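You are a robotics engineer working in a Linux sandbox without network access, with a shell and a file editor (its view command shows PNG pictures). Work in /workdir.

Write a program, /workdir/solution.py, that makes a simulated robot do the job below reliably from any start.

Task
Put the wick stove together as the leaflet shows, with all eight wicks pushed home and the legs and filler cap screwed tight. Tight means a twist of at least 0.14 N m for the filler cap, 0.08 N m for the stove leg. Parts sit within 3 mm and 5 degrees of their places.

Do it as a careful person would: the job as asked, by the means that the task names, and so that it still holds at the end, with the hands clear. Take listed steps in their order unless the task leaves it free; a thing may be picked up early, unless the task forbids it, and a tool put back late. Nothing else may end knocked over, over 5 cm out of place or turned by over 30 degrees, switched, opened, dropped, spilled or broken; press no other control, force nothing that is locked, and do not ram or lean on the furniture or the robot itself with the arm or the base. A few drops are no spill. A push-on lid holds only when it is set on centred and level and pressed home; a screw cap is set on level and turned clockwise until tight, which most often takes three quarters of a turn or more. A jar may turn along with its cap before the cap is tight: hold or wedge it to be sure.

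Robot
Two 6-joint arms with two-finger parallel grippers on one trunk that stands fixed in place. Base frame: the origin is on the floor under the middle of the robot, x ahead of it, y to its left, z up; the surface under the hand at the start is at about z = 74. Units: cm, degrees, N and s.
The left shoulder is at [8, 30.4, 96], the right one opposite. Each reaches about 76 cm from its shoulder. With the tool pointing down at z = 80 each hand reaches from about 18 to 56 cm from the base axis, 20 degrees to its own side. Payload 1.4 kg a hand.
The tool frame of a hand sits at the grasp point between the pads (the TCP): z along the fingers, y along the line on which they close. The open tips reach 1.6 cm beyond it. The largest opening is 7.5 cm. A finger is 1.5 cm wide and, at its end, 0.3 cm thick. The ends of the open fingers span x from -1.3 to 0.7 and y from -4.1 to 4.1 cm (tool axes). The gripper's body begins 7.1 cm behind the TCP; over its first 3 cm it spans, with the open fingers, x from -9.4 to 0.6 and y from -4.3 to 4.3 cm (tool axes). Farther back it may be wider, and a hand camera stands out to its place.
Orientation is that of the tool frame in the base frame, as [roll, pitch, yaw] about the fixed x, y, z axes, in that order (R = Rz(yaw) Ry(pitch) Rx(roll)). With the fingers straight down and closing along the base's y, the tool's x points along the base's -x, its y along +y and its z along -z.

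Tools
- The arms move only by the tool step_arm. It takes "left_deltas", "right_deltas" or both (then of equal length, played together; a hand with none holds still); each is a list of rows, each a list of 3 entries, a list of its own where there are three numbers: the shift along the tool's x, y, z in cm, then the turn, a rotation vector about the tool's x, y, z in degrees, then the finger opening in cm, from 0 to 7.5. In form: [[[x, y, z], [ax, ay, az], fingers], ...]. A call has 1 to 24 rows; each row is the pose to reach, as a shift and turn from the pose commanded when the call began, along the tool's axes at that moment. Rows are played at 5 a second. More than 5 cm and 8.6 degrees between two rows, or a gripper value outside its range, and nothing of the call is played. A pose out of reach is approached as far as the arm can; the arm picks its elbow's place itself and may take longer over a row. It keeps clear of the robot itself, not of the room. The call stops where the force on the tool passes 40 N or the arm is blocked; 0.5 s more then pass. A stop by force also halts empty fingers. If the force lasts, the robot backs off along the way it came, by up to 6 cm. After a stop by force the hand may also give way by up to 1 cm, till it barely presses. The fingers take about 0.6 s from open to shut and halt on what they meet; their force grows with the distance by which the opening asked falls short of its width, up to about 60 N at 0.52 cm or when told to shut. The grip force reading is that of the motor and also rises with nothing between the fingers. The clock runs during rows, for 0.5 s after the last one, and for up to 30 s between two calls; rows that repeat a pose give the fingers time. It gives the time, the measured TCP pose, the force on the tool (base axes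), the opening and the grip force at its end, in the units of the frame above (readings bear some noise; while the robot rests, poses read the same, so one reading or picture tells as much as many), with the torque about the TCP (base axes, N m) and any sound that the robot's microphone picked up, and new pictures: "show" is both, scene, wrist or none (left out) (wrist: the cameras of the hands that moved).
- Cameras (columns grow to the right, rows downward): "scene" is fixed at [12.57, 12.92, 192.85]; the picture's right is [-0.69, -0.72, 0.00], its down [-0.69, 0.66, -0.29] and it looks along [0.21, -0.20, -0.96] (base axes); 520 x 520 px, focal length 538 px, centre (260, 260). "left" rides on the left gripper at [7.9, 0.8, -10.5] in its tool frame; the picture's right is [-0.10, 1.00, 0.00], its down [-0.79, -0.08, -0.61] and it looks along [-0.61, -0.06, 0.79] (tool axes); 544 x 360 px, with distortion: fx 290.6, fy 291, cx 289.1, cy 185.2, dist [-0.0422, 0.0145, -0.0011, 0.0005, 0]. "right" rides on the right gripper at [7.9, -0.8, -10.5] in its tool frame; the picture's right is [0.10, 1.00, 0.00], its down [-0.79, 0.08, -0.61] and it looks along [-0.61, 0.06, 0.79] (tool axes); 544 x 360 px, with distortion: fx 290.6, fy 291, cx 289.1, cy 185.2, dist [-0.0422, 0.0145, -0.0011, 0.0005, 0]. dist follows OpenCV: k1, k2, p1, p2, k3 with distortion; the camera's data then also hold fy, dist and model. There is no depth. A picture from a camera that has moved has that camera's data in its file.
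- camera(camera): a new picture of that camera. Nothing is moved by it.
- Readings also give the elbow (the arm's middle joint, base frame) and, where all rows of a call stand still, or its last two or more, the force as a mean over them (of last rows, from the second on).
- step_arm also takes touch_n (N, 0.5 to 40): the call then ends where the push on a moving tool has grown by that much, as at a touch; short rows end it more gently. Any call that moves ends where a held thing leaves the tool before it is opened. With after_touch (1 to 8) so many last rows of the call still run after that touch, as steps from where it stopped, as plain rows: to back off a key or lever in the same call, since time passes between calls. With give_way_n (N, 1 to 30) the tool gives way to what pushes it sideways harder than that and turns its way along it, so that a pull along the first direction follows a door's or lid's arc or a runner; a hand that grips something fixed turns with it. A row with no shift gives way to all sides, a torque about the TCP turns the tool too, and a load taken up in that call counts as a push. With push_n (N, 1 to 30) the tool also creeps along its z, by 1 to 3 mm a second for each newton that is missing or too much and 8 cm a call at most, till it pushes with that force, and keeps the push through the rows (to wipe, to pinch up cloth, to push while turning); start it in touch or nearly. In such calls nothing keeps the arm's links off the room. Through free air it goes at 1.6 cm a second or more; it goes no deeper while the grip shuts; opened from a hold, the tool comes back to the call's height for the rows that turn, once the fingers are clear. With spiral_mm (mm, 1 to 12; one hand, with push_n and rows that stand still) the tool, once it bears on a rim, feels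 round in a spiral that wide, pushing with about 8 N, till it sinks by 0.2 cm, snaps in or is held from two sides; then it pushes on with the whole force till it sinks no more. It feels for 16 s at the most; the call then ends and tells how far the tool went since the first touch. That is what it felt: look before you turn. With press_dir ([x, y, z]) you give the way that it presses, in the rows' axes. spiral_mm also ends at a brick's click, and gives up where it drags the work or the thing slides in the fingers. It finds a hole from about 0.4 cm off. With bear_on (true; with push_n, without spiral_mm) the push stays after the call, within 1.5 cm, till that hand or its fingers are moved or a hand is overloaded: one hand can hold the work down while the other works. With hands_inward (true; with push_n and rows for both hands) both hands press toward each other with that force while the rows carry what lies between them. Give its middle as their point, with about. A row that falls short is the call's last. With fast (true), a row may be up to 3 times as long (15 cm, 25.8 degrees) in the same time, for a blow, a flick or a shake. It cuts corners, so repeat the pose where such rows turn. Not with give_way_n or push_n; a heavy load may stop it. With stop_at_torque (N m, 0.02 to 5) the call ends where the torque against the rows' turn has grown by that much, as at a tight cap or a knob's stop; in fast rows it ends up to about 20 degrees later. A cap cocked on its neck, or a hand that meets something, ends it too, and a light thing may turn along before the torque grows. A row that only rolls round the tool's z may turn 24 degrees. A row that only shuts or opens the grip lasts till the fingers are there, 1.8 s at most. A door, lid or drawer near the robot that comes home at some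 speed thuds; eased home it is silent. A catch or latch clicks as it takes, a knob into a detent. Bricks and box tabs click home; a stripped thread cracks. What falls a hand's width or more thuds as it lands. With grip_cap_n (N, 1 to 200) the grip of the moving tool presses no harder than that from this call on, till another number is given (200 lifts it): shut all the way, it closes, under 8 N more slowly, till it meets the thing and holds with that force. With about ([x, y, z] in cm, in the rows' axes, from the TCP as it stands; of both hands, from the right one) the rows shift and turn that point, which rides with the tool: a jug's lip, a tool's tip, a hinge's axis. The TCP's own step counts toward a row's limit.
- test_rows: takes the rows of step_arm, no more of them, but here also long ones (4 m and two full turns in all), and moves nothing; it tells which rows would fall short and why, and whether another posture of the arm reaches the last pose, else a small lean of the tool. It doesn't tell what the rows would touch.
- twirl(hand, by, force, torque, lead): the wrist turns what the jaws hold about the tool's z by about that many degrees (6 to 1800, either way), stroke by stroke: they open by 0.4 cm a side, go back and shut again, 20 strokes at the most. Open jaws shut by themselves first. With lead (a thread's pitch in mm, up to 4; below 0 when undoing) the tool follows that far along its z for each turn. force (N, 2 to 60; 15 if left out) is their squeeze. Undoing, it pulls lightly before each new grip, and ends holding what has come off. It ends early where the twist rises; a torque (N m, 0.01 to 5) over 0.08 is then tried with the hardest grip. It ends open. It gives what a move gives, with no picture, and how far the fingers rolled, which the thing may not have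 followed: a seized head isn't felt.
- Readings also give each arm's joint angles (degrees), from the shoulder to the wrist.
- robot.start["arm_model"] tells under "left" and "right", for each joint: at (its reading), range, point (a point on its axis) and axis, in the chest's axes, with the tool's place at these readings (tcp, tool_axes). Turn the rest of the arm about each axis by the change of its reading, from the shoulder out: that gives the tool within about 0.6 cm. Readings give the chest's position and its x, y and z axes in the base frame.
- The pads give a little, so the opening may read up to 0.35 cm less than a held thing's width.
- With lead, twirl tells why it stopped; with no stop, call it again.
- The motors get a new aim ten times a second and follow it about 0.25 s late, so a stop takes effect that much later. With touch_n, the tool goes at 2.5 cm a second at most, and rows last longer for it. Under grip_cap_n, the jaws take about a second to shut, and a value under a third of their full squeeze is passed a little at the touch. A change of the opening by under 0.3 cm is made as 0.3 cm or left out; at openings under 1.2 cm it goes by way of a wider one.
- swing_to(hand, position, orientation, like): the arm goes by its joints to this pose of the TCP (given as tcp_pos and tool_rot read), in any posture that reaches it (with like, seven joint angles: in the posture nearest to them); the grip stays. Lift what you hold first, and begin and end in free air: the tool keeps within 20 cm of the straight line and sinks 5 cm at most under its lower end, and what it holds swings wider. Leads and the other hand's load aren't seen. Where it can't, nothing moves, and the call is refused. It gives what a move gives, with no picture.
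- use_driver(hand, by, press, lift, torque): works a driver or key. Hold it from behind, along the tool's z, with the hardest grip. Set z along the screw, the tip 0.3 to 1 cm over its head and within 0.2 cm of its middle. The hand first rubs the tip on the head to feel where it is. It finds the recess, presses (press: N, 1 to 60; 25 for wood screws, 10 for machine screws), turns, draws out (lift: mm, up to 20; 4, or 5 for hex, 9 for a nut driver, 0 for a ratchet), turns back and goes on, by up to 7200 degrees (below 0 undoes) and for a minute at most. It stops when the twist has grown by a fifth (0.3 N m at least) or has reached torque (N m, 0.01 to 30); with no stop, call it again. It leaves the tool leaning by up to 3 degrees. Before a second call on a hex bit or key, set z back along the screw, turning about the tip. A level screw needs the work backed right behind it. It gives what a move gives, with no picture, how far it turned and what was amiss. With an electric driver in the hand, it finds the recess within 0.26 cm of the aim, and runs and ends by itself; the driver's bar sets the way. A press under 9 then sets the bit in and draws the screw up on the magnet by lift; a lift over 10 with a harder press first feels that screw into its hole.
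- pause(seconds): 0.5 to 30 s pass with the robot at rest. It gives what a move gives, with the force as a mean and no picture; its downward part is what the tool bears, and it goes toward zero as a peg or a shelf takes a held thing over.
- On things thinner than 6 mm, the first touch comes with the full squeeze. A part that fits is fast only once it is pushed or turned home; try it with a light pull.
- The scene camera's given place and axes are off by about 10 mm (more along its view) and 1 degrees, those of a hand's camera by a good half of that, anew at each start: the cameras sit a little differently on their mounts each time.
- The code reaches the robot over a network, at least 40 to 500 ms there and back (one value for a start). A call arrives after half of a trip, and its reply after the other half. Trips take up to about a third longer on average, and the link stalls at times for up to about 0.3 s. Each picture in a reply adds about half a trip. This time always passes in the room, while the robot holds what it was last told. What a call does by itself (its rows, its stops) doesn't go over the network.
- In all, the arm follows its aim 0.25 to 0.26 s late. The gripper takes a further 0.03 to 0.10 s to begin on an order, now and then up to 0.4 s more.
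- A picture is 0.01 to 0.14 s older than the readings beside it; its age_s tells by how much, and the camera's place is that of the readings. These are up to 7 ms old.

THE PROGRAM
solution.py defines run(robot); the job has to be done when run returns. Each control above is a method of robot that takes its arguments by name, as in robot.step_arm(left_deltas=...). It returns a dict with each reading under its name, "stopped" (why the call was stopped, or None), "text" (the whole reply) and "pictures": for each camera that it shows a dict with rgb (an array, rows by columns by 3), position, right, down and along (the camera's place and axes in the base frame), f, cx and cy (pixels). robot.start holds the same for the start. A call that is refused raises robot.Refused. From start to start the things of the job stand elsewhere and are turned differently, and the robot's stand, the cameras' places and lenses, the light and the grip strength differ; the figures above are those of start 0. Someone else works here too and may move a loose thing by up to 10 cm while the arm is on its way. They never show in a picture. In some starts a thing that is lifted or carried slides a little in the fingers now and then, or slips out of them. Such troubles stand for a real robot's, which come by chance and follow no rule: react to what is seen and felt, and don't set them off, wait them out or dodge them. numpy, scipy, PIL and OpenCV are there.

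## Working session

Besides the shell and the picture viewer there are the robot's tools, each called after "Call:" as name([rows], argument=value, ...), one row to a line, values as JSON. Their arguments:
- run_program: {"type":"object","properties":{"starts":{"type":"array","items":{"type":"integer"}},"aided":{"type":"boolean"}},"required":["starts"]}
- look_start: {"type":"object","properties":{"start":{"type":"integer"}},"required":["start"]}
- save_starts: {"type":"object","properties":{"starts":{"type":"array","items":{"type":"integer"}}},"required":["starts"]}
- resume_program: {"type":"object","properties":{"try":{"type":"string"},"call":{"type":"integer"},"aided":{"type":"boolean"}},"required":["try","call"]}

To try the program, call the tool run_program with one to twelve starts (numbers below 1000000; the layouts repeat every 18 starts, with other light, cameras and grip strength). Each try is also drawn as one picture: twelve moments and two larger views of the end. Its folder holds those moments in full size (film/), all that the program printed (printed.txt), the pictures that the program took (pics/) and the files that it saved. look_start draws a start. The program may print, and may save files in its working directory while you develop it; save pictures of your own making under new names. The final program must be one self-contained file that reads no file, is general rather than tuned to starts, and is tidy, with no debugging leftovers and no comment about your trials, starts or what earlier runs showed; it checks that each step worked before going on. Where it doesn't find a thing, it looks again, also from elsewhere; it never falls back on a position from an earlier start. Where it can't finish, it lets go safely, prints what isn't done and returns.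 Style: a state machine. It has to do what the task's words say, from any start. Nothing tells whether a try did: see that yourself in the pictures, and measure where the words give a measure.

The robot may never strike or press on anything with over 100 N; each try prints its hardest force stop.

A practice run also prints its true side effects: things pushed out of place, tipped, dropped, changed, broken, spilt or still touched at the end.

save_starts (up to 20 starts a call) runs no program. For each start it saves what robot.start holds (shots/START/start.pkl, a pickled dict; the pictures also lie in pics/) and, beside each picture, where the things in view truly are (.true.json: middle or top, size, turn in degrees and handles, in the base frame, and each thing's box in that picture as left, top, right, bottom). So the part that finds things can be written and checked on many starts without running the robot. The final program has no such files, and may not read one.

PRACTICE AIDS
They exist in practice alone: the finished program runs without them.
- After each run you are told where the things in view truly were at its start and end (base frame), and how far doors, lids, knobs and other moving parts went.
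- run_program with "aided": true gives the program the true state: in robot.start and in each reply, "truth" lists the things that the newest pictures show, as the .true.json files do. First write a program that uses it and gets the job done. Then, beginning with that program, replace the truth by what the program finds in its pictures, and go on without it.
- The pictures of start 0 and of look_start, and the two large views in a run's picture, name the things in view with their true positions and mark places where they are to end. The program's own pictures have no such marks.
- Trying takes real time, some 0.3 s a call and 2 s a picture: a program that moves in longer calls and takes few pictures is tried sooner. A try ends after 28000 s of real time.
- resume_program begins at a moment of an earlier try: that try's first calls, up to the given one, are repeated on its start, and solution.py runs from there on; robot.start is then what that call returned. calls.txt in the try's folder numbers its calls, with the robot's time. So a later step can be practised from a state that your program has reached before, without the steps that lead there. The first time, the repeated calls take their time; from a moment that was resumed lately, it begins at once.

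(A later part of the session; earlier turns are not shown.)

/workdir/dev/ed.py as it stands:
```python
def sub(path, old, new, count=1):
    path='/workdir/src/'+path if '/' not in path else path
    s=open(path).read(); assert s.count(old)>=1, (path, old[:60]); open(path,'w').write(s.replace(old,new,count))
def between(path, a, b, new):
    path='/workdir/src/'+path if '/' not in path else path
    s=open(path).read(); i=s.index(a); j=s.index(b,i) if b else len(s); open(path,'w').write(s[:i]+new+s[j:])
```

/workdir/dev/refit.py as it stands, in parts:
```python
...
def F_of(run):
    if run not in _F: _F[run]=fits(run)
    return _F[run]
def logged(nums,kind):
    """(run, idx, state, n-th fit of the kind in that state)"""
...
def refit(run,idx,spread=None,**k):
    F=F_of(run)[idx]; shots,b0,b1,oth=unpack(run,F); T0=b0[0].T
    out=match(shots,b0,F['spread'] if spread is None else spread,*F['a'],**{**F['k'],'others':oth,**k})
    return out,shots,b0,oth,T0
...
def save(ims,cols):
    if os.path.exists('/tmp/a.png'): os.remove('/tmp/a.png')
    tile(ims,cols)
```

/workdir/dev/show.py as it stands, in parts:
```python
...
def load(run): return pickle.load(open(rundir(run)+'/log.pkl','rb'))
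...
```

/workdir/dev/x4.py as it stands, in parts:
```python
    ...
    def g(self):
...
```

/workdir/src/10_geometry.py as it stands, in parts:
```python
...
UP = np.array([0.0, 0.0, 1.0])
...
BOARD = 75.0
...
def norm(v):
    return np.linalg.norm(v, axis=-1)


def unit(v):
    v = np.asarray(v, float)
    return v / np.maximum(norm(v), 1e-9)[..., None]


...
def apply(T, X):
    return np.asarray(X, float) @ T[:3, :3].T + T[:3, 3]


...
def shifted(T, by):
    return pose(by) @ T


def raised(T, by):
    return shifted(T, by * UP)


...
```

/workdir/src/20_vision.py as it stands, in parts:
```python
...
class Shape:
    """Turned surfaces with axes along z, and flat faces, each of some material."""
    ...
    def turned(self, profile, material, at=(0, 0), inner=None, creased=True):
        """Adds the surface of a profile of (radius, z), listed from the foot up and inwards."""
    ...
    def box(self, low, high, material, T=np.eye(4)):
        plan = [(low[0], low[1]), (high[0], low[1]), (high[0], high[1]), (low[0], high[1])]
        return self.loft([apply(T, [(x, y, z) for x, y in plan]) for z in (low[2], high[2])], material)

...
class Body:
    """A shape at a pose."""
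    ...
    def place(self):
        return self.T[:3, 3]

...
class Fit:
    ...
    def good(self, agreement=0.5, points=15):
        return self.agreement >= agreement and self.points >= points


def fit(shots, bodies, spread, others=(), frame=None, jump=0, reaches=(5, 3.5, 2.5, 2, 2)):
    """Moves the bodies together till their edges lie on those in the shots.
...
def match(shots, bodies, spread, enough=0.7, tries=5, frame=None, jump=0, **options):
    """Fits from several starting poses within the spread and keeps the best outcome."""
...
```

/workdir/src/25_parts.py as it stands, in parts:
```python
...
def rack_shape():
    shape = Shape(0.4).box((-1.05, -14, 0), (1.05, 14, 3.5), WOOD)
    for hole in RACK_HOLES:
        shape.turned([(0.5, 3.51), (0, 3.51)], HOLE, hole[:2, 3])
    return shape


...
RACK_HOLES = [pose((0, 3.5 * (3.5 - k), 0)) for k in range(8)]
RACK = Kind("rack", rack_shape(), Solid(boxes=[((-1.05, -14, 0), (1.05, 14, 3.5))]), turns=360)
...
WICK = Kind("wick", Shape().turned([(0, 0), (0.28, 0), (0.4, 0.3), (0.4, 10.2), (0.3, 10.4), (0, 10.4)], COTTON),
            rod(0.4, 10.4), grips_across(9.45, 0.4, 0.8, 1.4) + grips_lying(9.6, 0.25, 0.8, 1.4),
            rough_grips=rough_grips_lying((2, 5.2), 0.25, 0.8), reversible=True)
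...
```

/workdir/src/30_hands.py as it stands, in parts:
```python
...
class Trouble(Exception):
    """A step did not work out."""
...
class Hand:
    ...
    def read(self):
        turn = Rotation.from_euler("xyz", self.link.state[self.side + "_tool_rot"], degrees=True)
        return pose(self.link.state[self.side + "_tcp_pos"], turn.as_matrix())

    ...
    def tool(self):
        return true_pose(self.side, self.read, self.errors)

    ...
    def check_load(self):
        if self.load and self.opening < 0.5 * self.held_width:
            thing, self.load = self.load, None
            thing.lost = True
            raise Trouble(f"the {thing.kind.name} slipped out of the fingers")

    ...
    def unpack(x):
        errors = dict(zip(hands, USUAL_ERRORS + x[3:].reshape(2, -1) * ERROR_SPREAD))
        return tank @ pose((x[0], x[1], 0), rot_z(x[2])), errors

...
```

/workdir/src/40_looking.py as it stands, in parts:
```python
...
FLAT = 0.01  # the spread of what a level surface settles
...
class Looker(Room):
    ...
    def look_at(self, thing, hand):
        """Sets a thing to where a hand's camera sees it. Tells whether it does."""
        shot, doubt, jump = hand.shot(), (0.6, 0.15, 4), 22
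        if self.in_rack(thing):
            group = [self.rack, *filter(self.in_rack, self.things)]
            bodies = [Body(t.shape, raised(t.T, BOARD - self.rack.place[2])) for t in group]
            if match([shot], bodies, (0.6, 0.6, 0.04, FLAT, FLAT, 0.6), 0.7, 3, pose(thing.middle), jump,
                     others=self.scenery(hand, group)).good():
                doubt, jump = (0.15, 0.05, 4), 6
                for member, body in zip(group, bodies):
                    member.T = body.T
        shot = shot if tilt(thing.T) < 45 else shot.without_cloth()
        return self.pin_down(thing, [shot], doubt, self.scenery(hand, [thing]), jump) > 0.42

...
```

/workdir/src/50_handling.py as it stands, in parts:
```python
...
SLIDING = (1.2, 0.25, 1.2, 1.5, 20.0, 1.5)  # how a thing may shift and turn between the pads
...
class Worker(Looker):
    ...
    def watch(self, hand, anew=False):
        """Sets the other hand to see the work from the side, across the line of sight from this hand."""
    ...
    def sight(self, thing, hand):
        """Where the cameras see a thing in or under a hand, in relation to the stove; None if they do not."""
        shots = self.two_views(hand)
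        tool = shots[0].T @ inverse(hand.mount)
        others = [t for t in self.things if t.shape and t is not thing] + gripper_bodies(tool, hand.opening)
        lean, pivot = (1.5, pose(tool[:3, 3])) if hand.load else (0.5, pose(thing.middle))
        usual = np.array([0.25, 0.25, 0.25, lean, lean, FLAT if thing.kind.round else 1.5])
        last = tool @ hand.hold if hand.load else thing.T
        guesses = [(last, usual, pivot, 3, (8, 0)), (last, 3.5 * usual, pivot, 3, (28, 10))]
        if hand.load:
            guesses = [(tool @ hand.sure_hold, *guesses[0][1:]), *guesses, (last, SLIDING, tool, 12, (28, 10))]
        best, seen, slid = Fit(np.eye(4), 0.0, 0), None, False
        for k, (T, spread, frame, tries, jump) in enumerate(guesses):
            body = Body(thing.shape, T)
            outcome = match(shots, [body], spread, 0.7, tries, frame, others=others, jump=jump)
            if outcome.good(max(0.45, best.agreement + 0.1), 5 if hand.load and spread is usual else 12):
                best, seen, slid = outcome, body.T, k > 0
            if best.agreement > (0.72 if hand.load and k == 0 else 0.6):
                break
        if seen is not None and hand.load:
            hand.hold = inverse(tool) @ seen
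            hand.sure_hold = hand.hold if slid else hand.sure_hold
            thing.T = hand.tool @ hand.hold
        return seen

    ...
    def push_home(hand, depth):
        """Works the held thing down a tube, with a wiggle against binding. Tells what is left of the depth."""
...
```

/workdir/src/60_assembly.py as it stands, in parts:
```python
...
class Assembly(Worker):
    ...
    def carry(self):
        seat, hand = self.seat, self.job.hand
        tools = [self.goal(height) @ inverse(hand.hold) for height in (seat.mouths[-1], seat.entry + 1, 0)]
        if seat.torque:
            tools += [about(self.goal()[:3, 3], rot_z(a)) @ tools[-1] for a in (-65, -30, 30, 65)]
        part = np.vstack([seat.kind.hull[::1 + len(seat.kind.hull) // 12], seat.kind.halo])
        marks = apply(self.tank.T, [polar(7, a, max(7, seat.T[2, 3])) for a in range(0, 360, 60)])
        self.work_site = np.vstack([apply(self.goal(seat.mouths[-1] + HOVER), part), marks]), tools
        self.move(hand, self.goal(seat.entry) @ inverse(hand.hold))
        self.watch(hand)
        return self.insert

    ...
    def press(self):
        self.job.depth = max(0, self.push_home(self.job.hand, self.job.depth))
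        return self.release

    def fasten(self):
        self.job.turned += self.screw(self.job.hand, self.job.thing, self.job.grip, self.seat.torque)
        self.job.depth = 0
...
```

View /tmp/a.png

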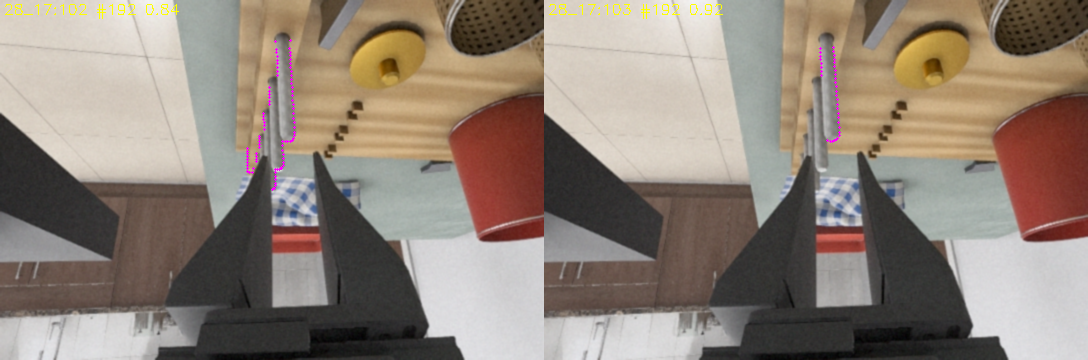

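```bash
cd /workdir && cat > /tmp/s3.py <<'E'
exec(open('/workdir/dev/refit.py').read())
L=[x for x in logged([27,28],'wick') if x[2]=='insert' and x[3]==0][int(sys.argv[1])::2]
A=[]
for run,idx,state,k in L:
    F=F_of(run)[idx]; shots,b0,b1,oth=unpack(run,F); tool=[T for n,T in F['k']['others'] if n==('palm',0)][0]; T0=b0[0].T
    res=[]
    for dx in (0,-0.5,0.5,-1.0,1.0):
        los=unit(tool[:3,3]-shots[0].eye); los/=norm(los[:2])
        b=Body(WICK.shape,shifted(T0,dx*los)); o=fit(shots,[b],F['spread'],oth,F['a'][2],(8,0)); res.append((o.agreement,(apply(b.T,5*UP)-apply(T0,5*UP))[:2]@los[:2]))
    d0=(apply(b1[0].T,5*UP)-apply(T0,5*UP))[:2]@los[:2]; best=max(res); alt=max([r for r in res if abs(r[1]-best[1])>0.35],default=(0,0))
    A.append((F['agreement'],best[0],best[1],alt[0]))
    if abs(best[1]-d0)>0.25 or alt[0]>best[0]-0.06: print(run,idx,'log %.2f@%.2f'%(F['agreement'],d0),*['%.2f@%.2f'%r for r in res])
print(len(A),np.percentile(A,[0,10,50,90,100],axis=0).T)
E
(python3 /tmp/s3.py 0 > /tmp/o0 2>&1 &); python3 /tmp/s3.py 1; sleep 3; cat /tmp/o0
```

```text
27_0 184 log 0.71@0.24 0.71@0.24 0.91@-0.26 0.70@0.26 0.70@-0.53 0.70@0.34
28_16 174 log 0.72@-0.09 0.72@-0.09 0.79@-0.44 0.63@0.24 0.77@-0.45 0.64@0.26
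60 [[ 0.7   0.79  0.87  0.94  0.99]
 [ 0.73  0.79  0.87  0.94  0.99]
 [-0.65 -0.41 -0.1   0.19  0.41]
 [ 0.    0.52  0.66  0.74  0.78]]
27_11 128 log 0.69@-0.27 0.68@-0.25 0.68@-0.34 0.75@0.51 0.58@-0.78 0.76@0.55
27_9 176 log 0.72@0.06 0.72@0.06 0.74@-0.08 0.72@0.08 0.67@-0.67 0.71@0.72
28_14 176 log 0.80@0.11 0.80@0.11 0.85@-0.19 0.78@0.15 0.81@-0.44 0.66@0.82
28_17 106 log 0.64@0.14 0.64@0.14 0.89@-0.61 0.66@0.16 0.88@-0.62 0.36@0.87
28_17 261 log 0.58@-0.58 0.57@-0.58 0.64@-1.12 0.56@-0.54 0.81@-1.33 0.28@0.98
61 [[ 0.58  0.75  0.88  0.95  0.96]
 [ 0.74  0.8   0.89  0.95  0.97]
 [-1.33 -0.38 -0.08  0.14  0.55]
 [ 0.    0.55  0.66  0.74  0.77]]
```

```bash
cd /workdir && sed -i "s/logged(\[27,28\],'wick')/logged([24,27,28],sys.argv[2])/; s/\[int(sys.argv\[1\])::2\]//; s/Body(WICK.shape/Body(b0[0].shape/; s/5\*UP/UP/g" /tmp/s3.py && (python3 /tmp/s3.py 0 leg > /tmp/o0 2>&1 &); python3 /tmp/s3.py 0 "pan rest"; python3 /tmp/s3.py 0 "filler cap";  sleep 3; cat /tmp/o0
```

```text
41 [[ 0.68  0.84  0.92  0.98  1.  ]
 [ 0.7   0.88  0.94  1.    1.  ]
 [-0.41 -0.33 -0.13  0.05  0.22]
 [ 0.    0.    0.35  0.55  0.77]]
Traceback (most recent call last):
  File "/tmp/s3.py", line 9, in <module>
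    b=Body(b0[0].shape,shifted(T0,dx*los)); o=fit(shots,[b],F['spread'],oth,F['a'][2],(8,0)); res.append((o.agreement,(apply(b.T,UP)-apply(T0,UP))[:2]@los[:2]))
                                              ~~~^^^^^^^^^^^^^^^^^^^^^^^^^^^^^^^^^^^^^^^^^^^
  File "/workdir/src/20_vision.py", line 371, in fit
    jumps = dict(zip(shots, np.broadcast_to(jump, len(shots))))
                            ~~~~~~~~~~~~~~~^^^^^^^^^^^^^^^^^^
ValueError: operands could not be broadcast together with remapped shapes [original->remapped]: (2,)  and requested shape (1,)Traceback (most recent call last):
  File "/tmp/s3.py", line 9, in <module>
    b=Body(b0[0].shape,shifted(T0,dx*los)); o=fit(shots,[b],F['spread'],oth,F['a'][2],(8,0)); res.append((o.agreement,(apply(b.T,UP)-apply(T0,UP))[:2]@los[:2]))
                                              ~~~^^^^^^^^^^^^^^^^^^^^^^^^^^^^^^^^^^^^^^^^^^^
  File "/workdir/src/20_vision.py", line 371, in fit
    jumps = dict(zip(shots, np.broadcast_to(jump, len(shots))))
                            ~~~~~~~~~~~~~~~^^^^^^^^^^^^^^^^^^
    return _broadcast_to(array, shape, subok=subok, readonly=True)
    it = np.nditer(
        (array,), flags=['multi_index', 'refs_ok', 'zerosize_ok'] + extras,
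        op_flags=['readonly'], itershape=shape, order='C')
ValueError: operands could not be broadcast together with remapped shapes [original->remapped]: (2,)  and requested shape (1,)
```

```bash
cd /workdir && sed -i "s/^    res=\[\]/    res=[]\n    if len(shots)<2: continue/" /tmp/s3.py && (python3 /tmp/s3.py 0 leg > /tmp/o0 2>&1 &); for k in "filler cap" "narrow sleeve" "flame spreader" "wide sleeve" casing "top ring"; do echo $k; python3 /tmp/s3.py 0 "$k" | tr '\n' ' ' | sed 's/  */ /g'; echo; done;  sleep 3; cat /tmp/o0
```

```text
filler cap
24 [[ 0.64 0.82 0.94 1. 1. ] [ 0.64 0.84 0.95 1. 1. ] [-0.09 -0.04 0.01 0.06 0.1 ] [ 0. 0. 0. 0.27 0.61]] 
narrow sleeve
20 [[ 0.68 0.7 0.82 0.89 0.93] [ 0.63 0.69 0.83 0.89 0.93] [-0.53 -0.27 -0.09 0.07 0.19] [ 0.29 0.43 0.48 0.57 0.6 ]] 
flame spreader
18 [[ 0.76 0.8 0.88 0.92 0.94] [ 0.76 0.82 0.89 0.94 0.95] [-0.28 -0.14 -0.06 0.03 0.06] [ 0. 0. 0. 0. 0. ]] 
wide sleeve
17 [[ 0.7 0.72 0.77 0.83 0.87] [ 0.68 0.75 0.78 0.86 0.9 ] [-0.26 -0.19 -0.04 0.24 0.49] [ 0.28 0.35 0.5 0.63 0.71]] 
casing
16 [[ 0.64 0.72 0.87 0.94 0.99] [ 0.65 0.69 0.89 0.95 0.99] [-0.47 -0.41 -0.19 0.14 0.49] [ 0. 0. 0. 0.49 0.56]] 
top ring
24_12 522 log 0.54@0.59 0.54@0.59 0.50@0.18 0.55@0.60 0.47@-0.28 0.55@0.62 12 [[ 0.54 0.59 0.77 0.82 0.83] [ 0.55 0.67 0.78 0.82 0.83] [-0.17 0.02 0.27 0.35 0.62] [ 0. 0. 0.42 0.51 0.58]] 
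41 [[ 0.69  0.73  0.77  0.85  0.91]
 [ 0.7   0.74  0.78  0.86  0.91]
 [-0.3  -0.21 -0.01  0.12  0.27]
 [ 0.    0.    0.39  0.6   0.72]]
```

```bash
cd /workdir && cat > /tmp/s4.py <<'E'
exec(open('/workdir/dev/refit.py').read())
def rack(r):
    shape = Shape(0.4).box((-1.05, -14, 0), (1.05, 14, 3.5), WOOD)
    shape.step=0.12
    for hole in RACK_HOLES: shape.turned([(r, 3.51), (0, 3.51)], HOLE, hole[:2, 3])
    return shape
R4=rack(0.395)
W=logged([27,28],'wick'); RK=logged([27,28],'rack'); out=[]
for run,idx,state,k in [x for x in W if x[2]=='insert' and x[3]==0][int(sys.argv[1])::2]:
    rk=[i for r,i,s,_ in RK if r==run and idx-6<i<idx and s=='pick_up']
    if not rk: continue
    F=F_of(run)[idx]; shots,b0,b1,oth=unpack(run,F); tool=[T for n,T in F['k']['others'] if n==('palm',0)][0]; T0=b0[0].T; res=[]
    los=unit(tool[:3,3]-shots[0].eye); los/=norm(los[:2])
    for dx in (0,-0.5,0.5,-1.0):
        b=Body(WICK.shape,shifted(T0,dx*los)); o=fit(shots,[b],F['spread'],oth,F['a'][2],(8,0)); d=apply(b.T,9.5*UP)-apply(T0,9.5*UP); res.append((o.agreement,d[:2]@los[:2],d[2]))
    a,e,ez=max(res)
    if a<.78: continue
    G=F_of(run)[rk[-1]]; H=F_of(run)[rk[-1]+1]; sh,g0,g1,oth=unpack(run,G); Tl=H['after'][0][1]; j=int(np.argmin([norm(g.place-Tl[:3,3]) for g in g1[1:]]))+1
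    fw=unit((Tl[:3,3]-sh[0].eye)*(1,1,0)); row=[e,ez]
    for shape,zs in ((RACK.shape,.04),(RACK.shape,.2),(R4,.04),(R4,.12),(R4,.3)):
        bodies=[Body(g.shape,raised(g.T,BOARD-g0[0].place[2])) for g in g0]; bodies[0].shape=shape
        match(sh,bodies,(0.6,0.6,zs,FLAT,FLAT,.6),*G['a'],others=oth)
        d=apply(bodies[j].T,9.5*UP)-apply(Tl,9.5*UP); row+=[e-d@fw,ez-d[2]]
    out.append(row)
    if abs(e)>.5: print(run,idx,np.array(row))
np.save(f'/tmp/s4_{sys.argv[1]}.npy',out)
E
(python3 /tmp/s4.py 0 > /tmp/o0 2>&1 &); python3 /tmp/s4.py 1; sleep 10; cat /tmp/o0; python3 -c "
import numpy as np; np.set_printoptions(precision=2,suppress=True,linewidth=200)
A=np.vstack([np.load(f'/tmp/s4_{i}.npy') for i in (0,1)]); print(len(A)); print(A.mean(0)); print(A.std(0)); print(A.min(0)); print(A.max(0))"
```

```text
27_8 202 [-0.79  0.15 -1.6   0.74 -1.06  0.39 -1.53  0.72 -1.24  0.54 -0.9   0.26]
28_17 208 [-0.51  0.69 -0.63  0.68 -0.52  0.56 -0.71  0.69 -0.43  0.54 -0.32  0.44]
28_4 129 [-0.55  0.53 -0.32  0.58 -0.14  0.22 -0.44  0.58 -0.33  0.37 -0.29  0.31]
28_17 106 [-0.71  0.47 -0.75  0.48 -0.22  0.15 -0.75  0.49 -0.38  0.26  0.22 -0.11]
28_17 261 [-1.36  0.57 -1.64  0.54 -0.63  0.17 -1.31  0.56 -0.89  0.27 -0.4   0.07]
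28_4 196 [-0.86  0.66 -0.97  0.67 -0.39  0.25 -1.41  0.66 -0.85  0.44 -0.44  0.24]
113
[-0.14  0.1  -0.22  0.24 -0.08  0.06 -0.22  0.23 -0.13  0.11 -0.04  0.03]
[0.26 0.19 0.28 0.17 0.18 0.13 0.28 0.17 0.21 0.13 0.17 0.12]
[-1.36 -0.29 -1.64 -0.06 -1.06 -0.2  -1.53 -0.06 -1.24 -0.09 -0.9  -0.27]
[0.35 0.69 0.23 0.74 0.26 0.56 0.23 0.72 0.26 0.54 0.28 0.44]
```

```bash
cd /workdir && cat > /tmp/e.py <<'E'
exec(open('/workdir/dev/ed.py').read())
sub('25_parts.py','''        shape.turned([(0.5, 3.51), (0, 3.51)], HOLE, hole[:2, 3])''','''        shape.turned([(0.395, 3.51), (0, 3.51)], HOLE, hole[:2, 3])''')
sub('40_looking.py','(0.6, 0.6, 0.04, FLAT, FLAT, 0.6)','(0.6, 0.6, 0.35, FLAT, FLAT, 0.6)')
between('50_handling.py','''        last = tool @ hand.hold if hand.load else thing.T
''','''        if seen is not None and hand.load:''','''        last, sure = (tool @ hand.hold, tool @ hand.sure_hold) if hand.load else (thing.T, thing.T)
        ahead = unit(tool[:3, 3] - shots[0].eye)
        guesses = [(0.85, shifted(sure, d * ahead), usual, pivot, 1) for d in (0, -0.55, 0.55, -1.1, 1.1)]
        guesses += [(0.72, last, usual, pivot, 3), (0.6, last, 3.5 * usual, pivot, 3)]
        guesses += [(0.6, last, SLIDING, tool, 12)] * bool(hand.load)
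        best, seen, slid = 0.0, None, False
        for k, (enough, T, spread, frame, tries) in enumerate(guesses):
            if best > enough:
                break
            body, near = Body(thing.shape, T), spread is usual
            outcome = match(shots, [body], spread, 0.7, tries, frame, (8, 0) if near else (28, 10), others=others)
            if outcome.good(max(0.45, best + (0.04 if near else 0.1)), 5 if hand.load and near else 12):
                best, seen, slid = outcome.agreement, body.T, k > 0
''')
A='60_assembly.py'
sub(A,'''        self.job.depth = max(0, self.push_home(self.job.hand, self.job.depth))
''','''        self.job.depth = max(0, self.push_home(self.job.hand, self.job.depth))
        self.job.hand.check_load()
        if self.job.depth > 3.5:
            raise Trouble(f"the {self.seat.kind.name} has gone past its tube")
''')
sub(A,'''        self.watch(hand)
''','''        self.watch(hand, anew=self.job.setbacks > 0)
''')
E
python3 /tmp/e.py; L=runs/028_start16/log.txt; n=$(grep -n "^-- insert narrow" $L | head -1| cut -d: -f1); tail -n +$n $L | grep -E "OFF|PECK|TROUBLE|narrow" | cut -c1-100 | head -42 | sed 's/narrow sleeve//' | tr '\n' ' ' | sed 's/   PECK/\n/g; s/  */ /g'
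```

```text
-- insert 
 fit194 [408, 409] a=0.80 n=182 d=0.10,-0.14,0.10 r=-0.2,-0.7,-0.0 OFF [0.51 1.45 0.95] fit197 [413, 414] a=0.89 n=168 d=0.07,-0.11,0.08 r=-0.2,-0.4,-0.0 OFF [ 0.05 -0.08 0.54] fit200 [417, 418] a=0.81 n=162 d=0.03,-0.07,0.07 r=-0.1,-0.1,-0.0 OFF [0.14 0.22 0.87] 
 fit203 [420, 421] a=0.81 n=148 d=0.03,-0.26,0.12 r=-0.6,-0.1,-0.0 OFF [0.04 0.34 0.48] fit206 [424, 425] a=0.86 n=135 d=0.04,-0.24,0.11 r=-0.5,-0.2,-0.0 OFF [0.29 0.74 1.23] 
 fit209 [427, 428] a=0.83 n=147 d=0.01,-0.22,0.10 r=-0.5,-0.0,-0.0 OFF [0.36 0.1 1.02] fit212 [432, 433] a=0.86 n=150 d=0.03,-0.19,0.09 r=-0.5,-0.1,-0.0 OFF [ 0.02 -0.06 0.14] fit215 [436, 437] a=0.78 n=144 d=0.04,-0.28,0.12 r=-0.7,-0.1,-0.0 OFF [0.31 0.88 0.52] 
 fit218 [439, 440] a=0.84 n=153 d=0.03,-0.17,0.09 r=-0.5,-0.0,-0.0 OFF [0.41 0.04 0.21] fit221 [442, 443] a=0.84 n=142 d=0.01,-0.22,0.10 r=-0.6,-0.0,0.0 OFF [ 0.28 -0.1 0.91] fit224 [446, 447] a=0.81 n=147 d=0.07,-0.25,0.12 r=-0.6,-0.4,-0.0 OFF [0.07 0.06 0.7 ] fit227 [450, 451] a=0.84 n=142 d=0.06,-0.24,0.11 r=-0.5,-0.2,-0.0 OFF [0.24 0.8 0.75] 
 fit230 [453, 454] a=0.86 n=145 d=0.06,-0.22,0.11 r=-0.5,-0.3,-0.0 OFF [0.35 0.3 0.25] fit233 [459, 460] a=0.89 n=146 d=0.04,-0.23,0.11 r=-0.6,-0.1,-0.0 OFF [ 0.09 -0.05 0.41] fit236 [463, 464] a=0.88 n=140 d=0.04,-0.25,0.11 r=-0.6,-0.0,-0.0 OFF [0.23 0.76 0.69] 
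 fit239 [466, 467] a=0.86 n=148 d=0.04,-0.19,0.11 r=-0.4,0.0,-0.0 OFF [0.42 0.19 0.7 ] fit242 [469, 470] a=0.88 n=146 d=0.07,-0.17,0.10 r=-0.4,-0.3,-0.0 OFF [0.04 0.02 0.2 ] fit245 [473, 474] a=0.82 n=141 d=0.06,-0.22,0.03 r=0.2,-0.6,-0.0 
```

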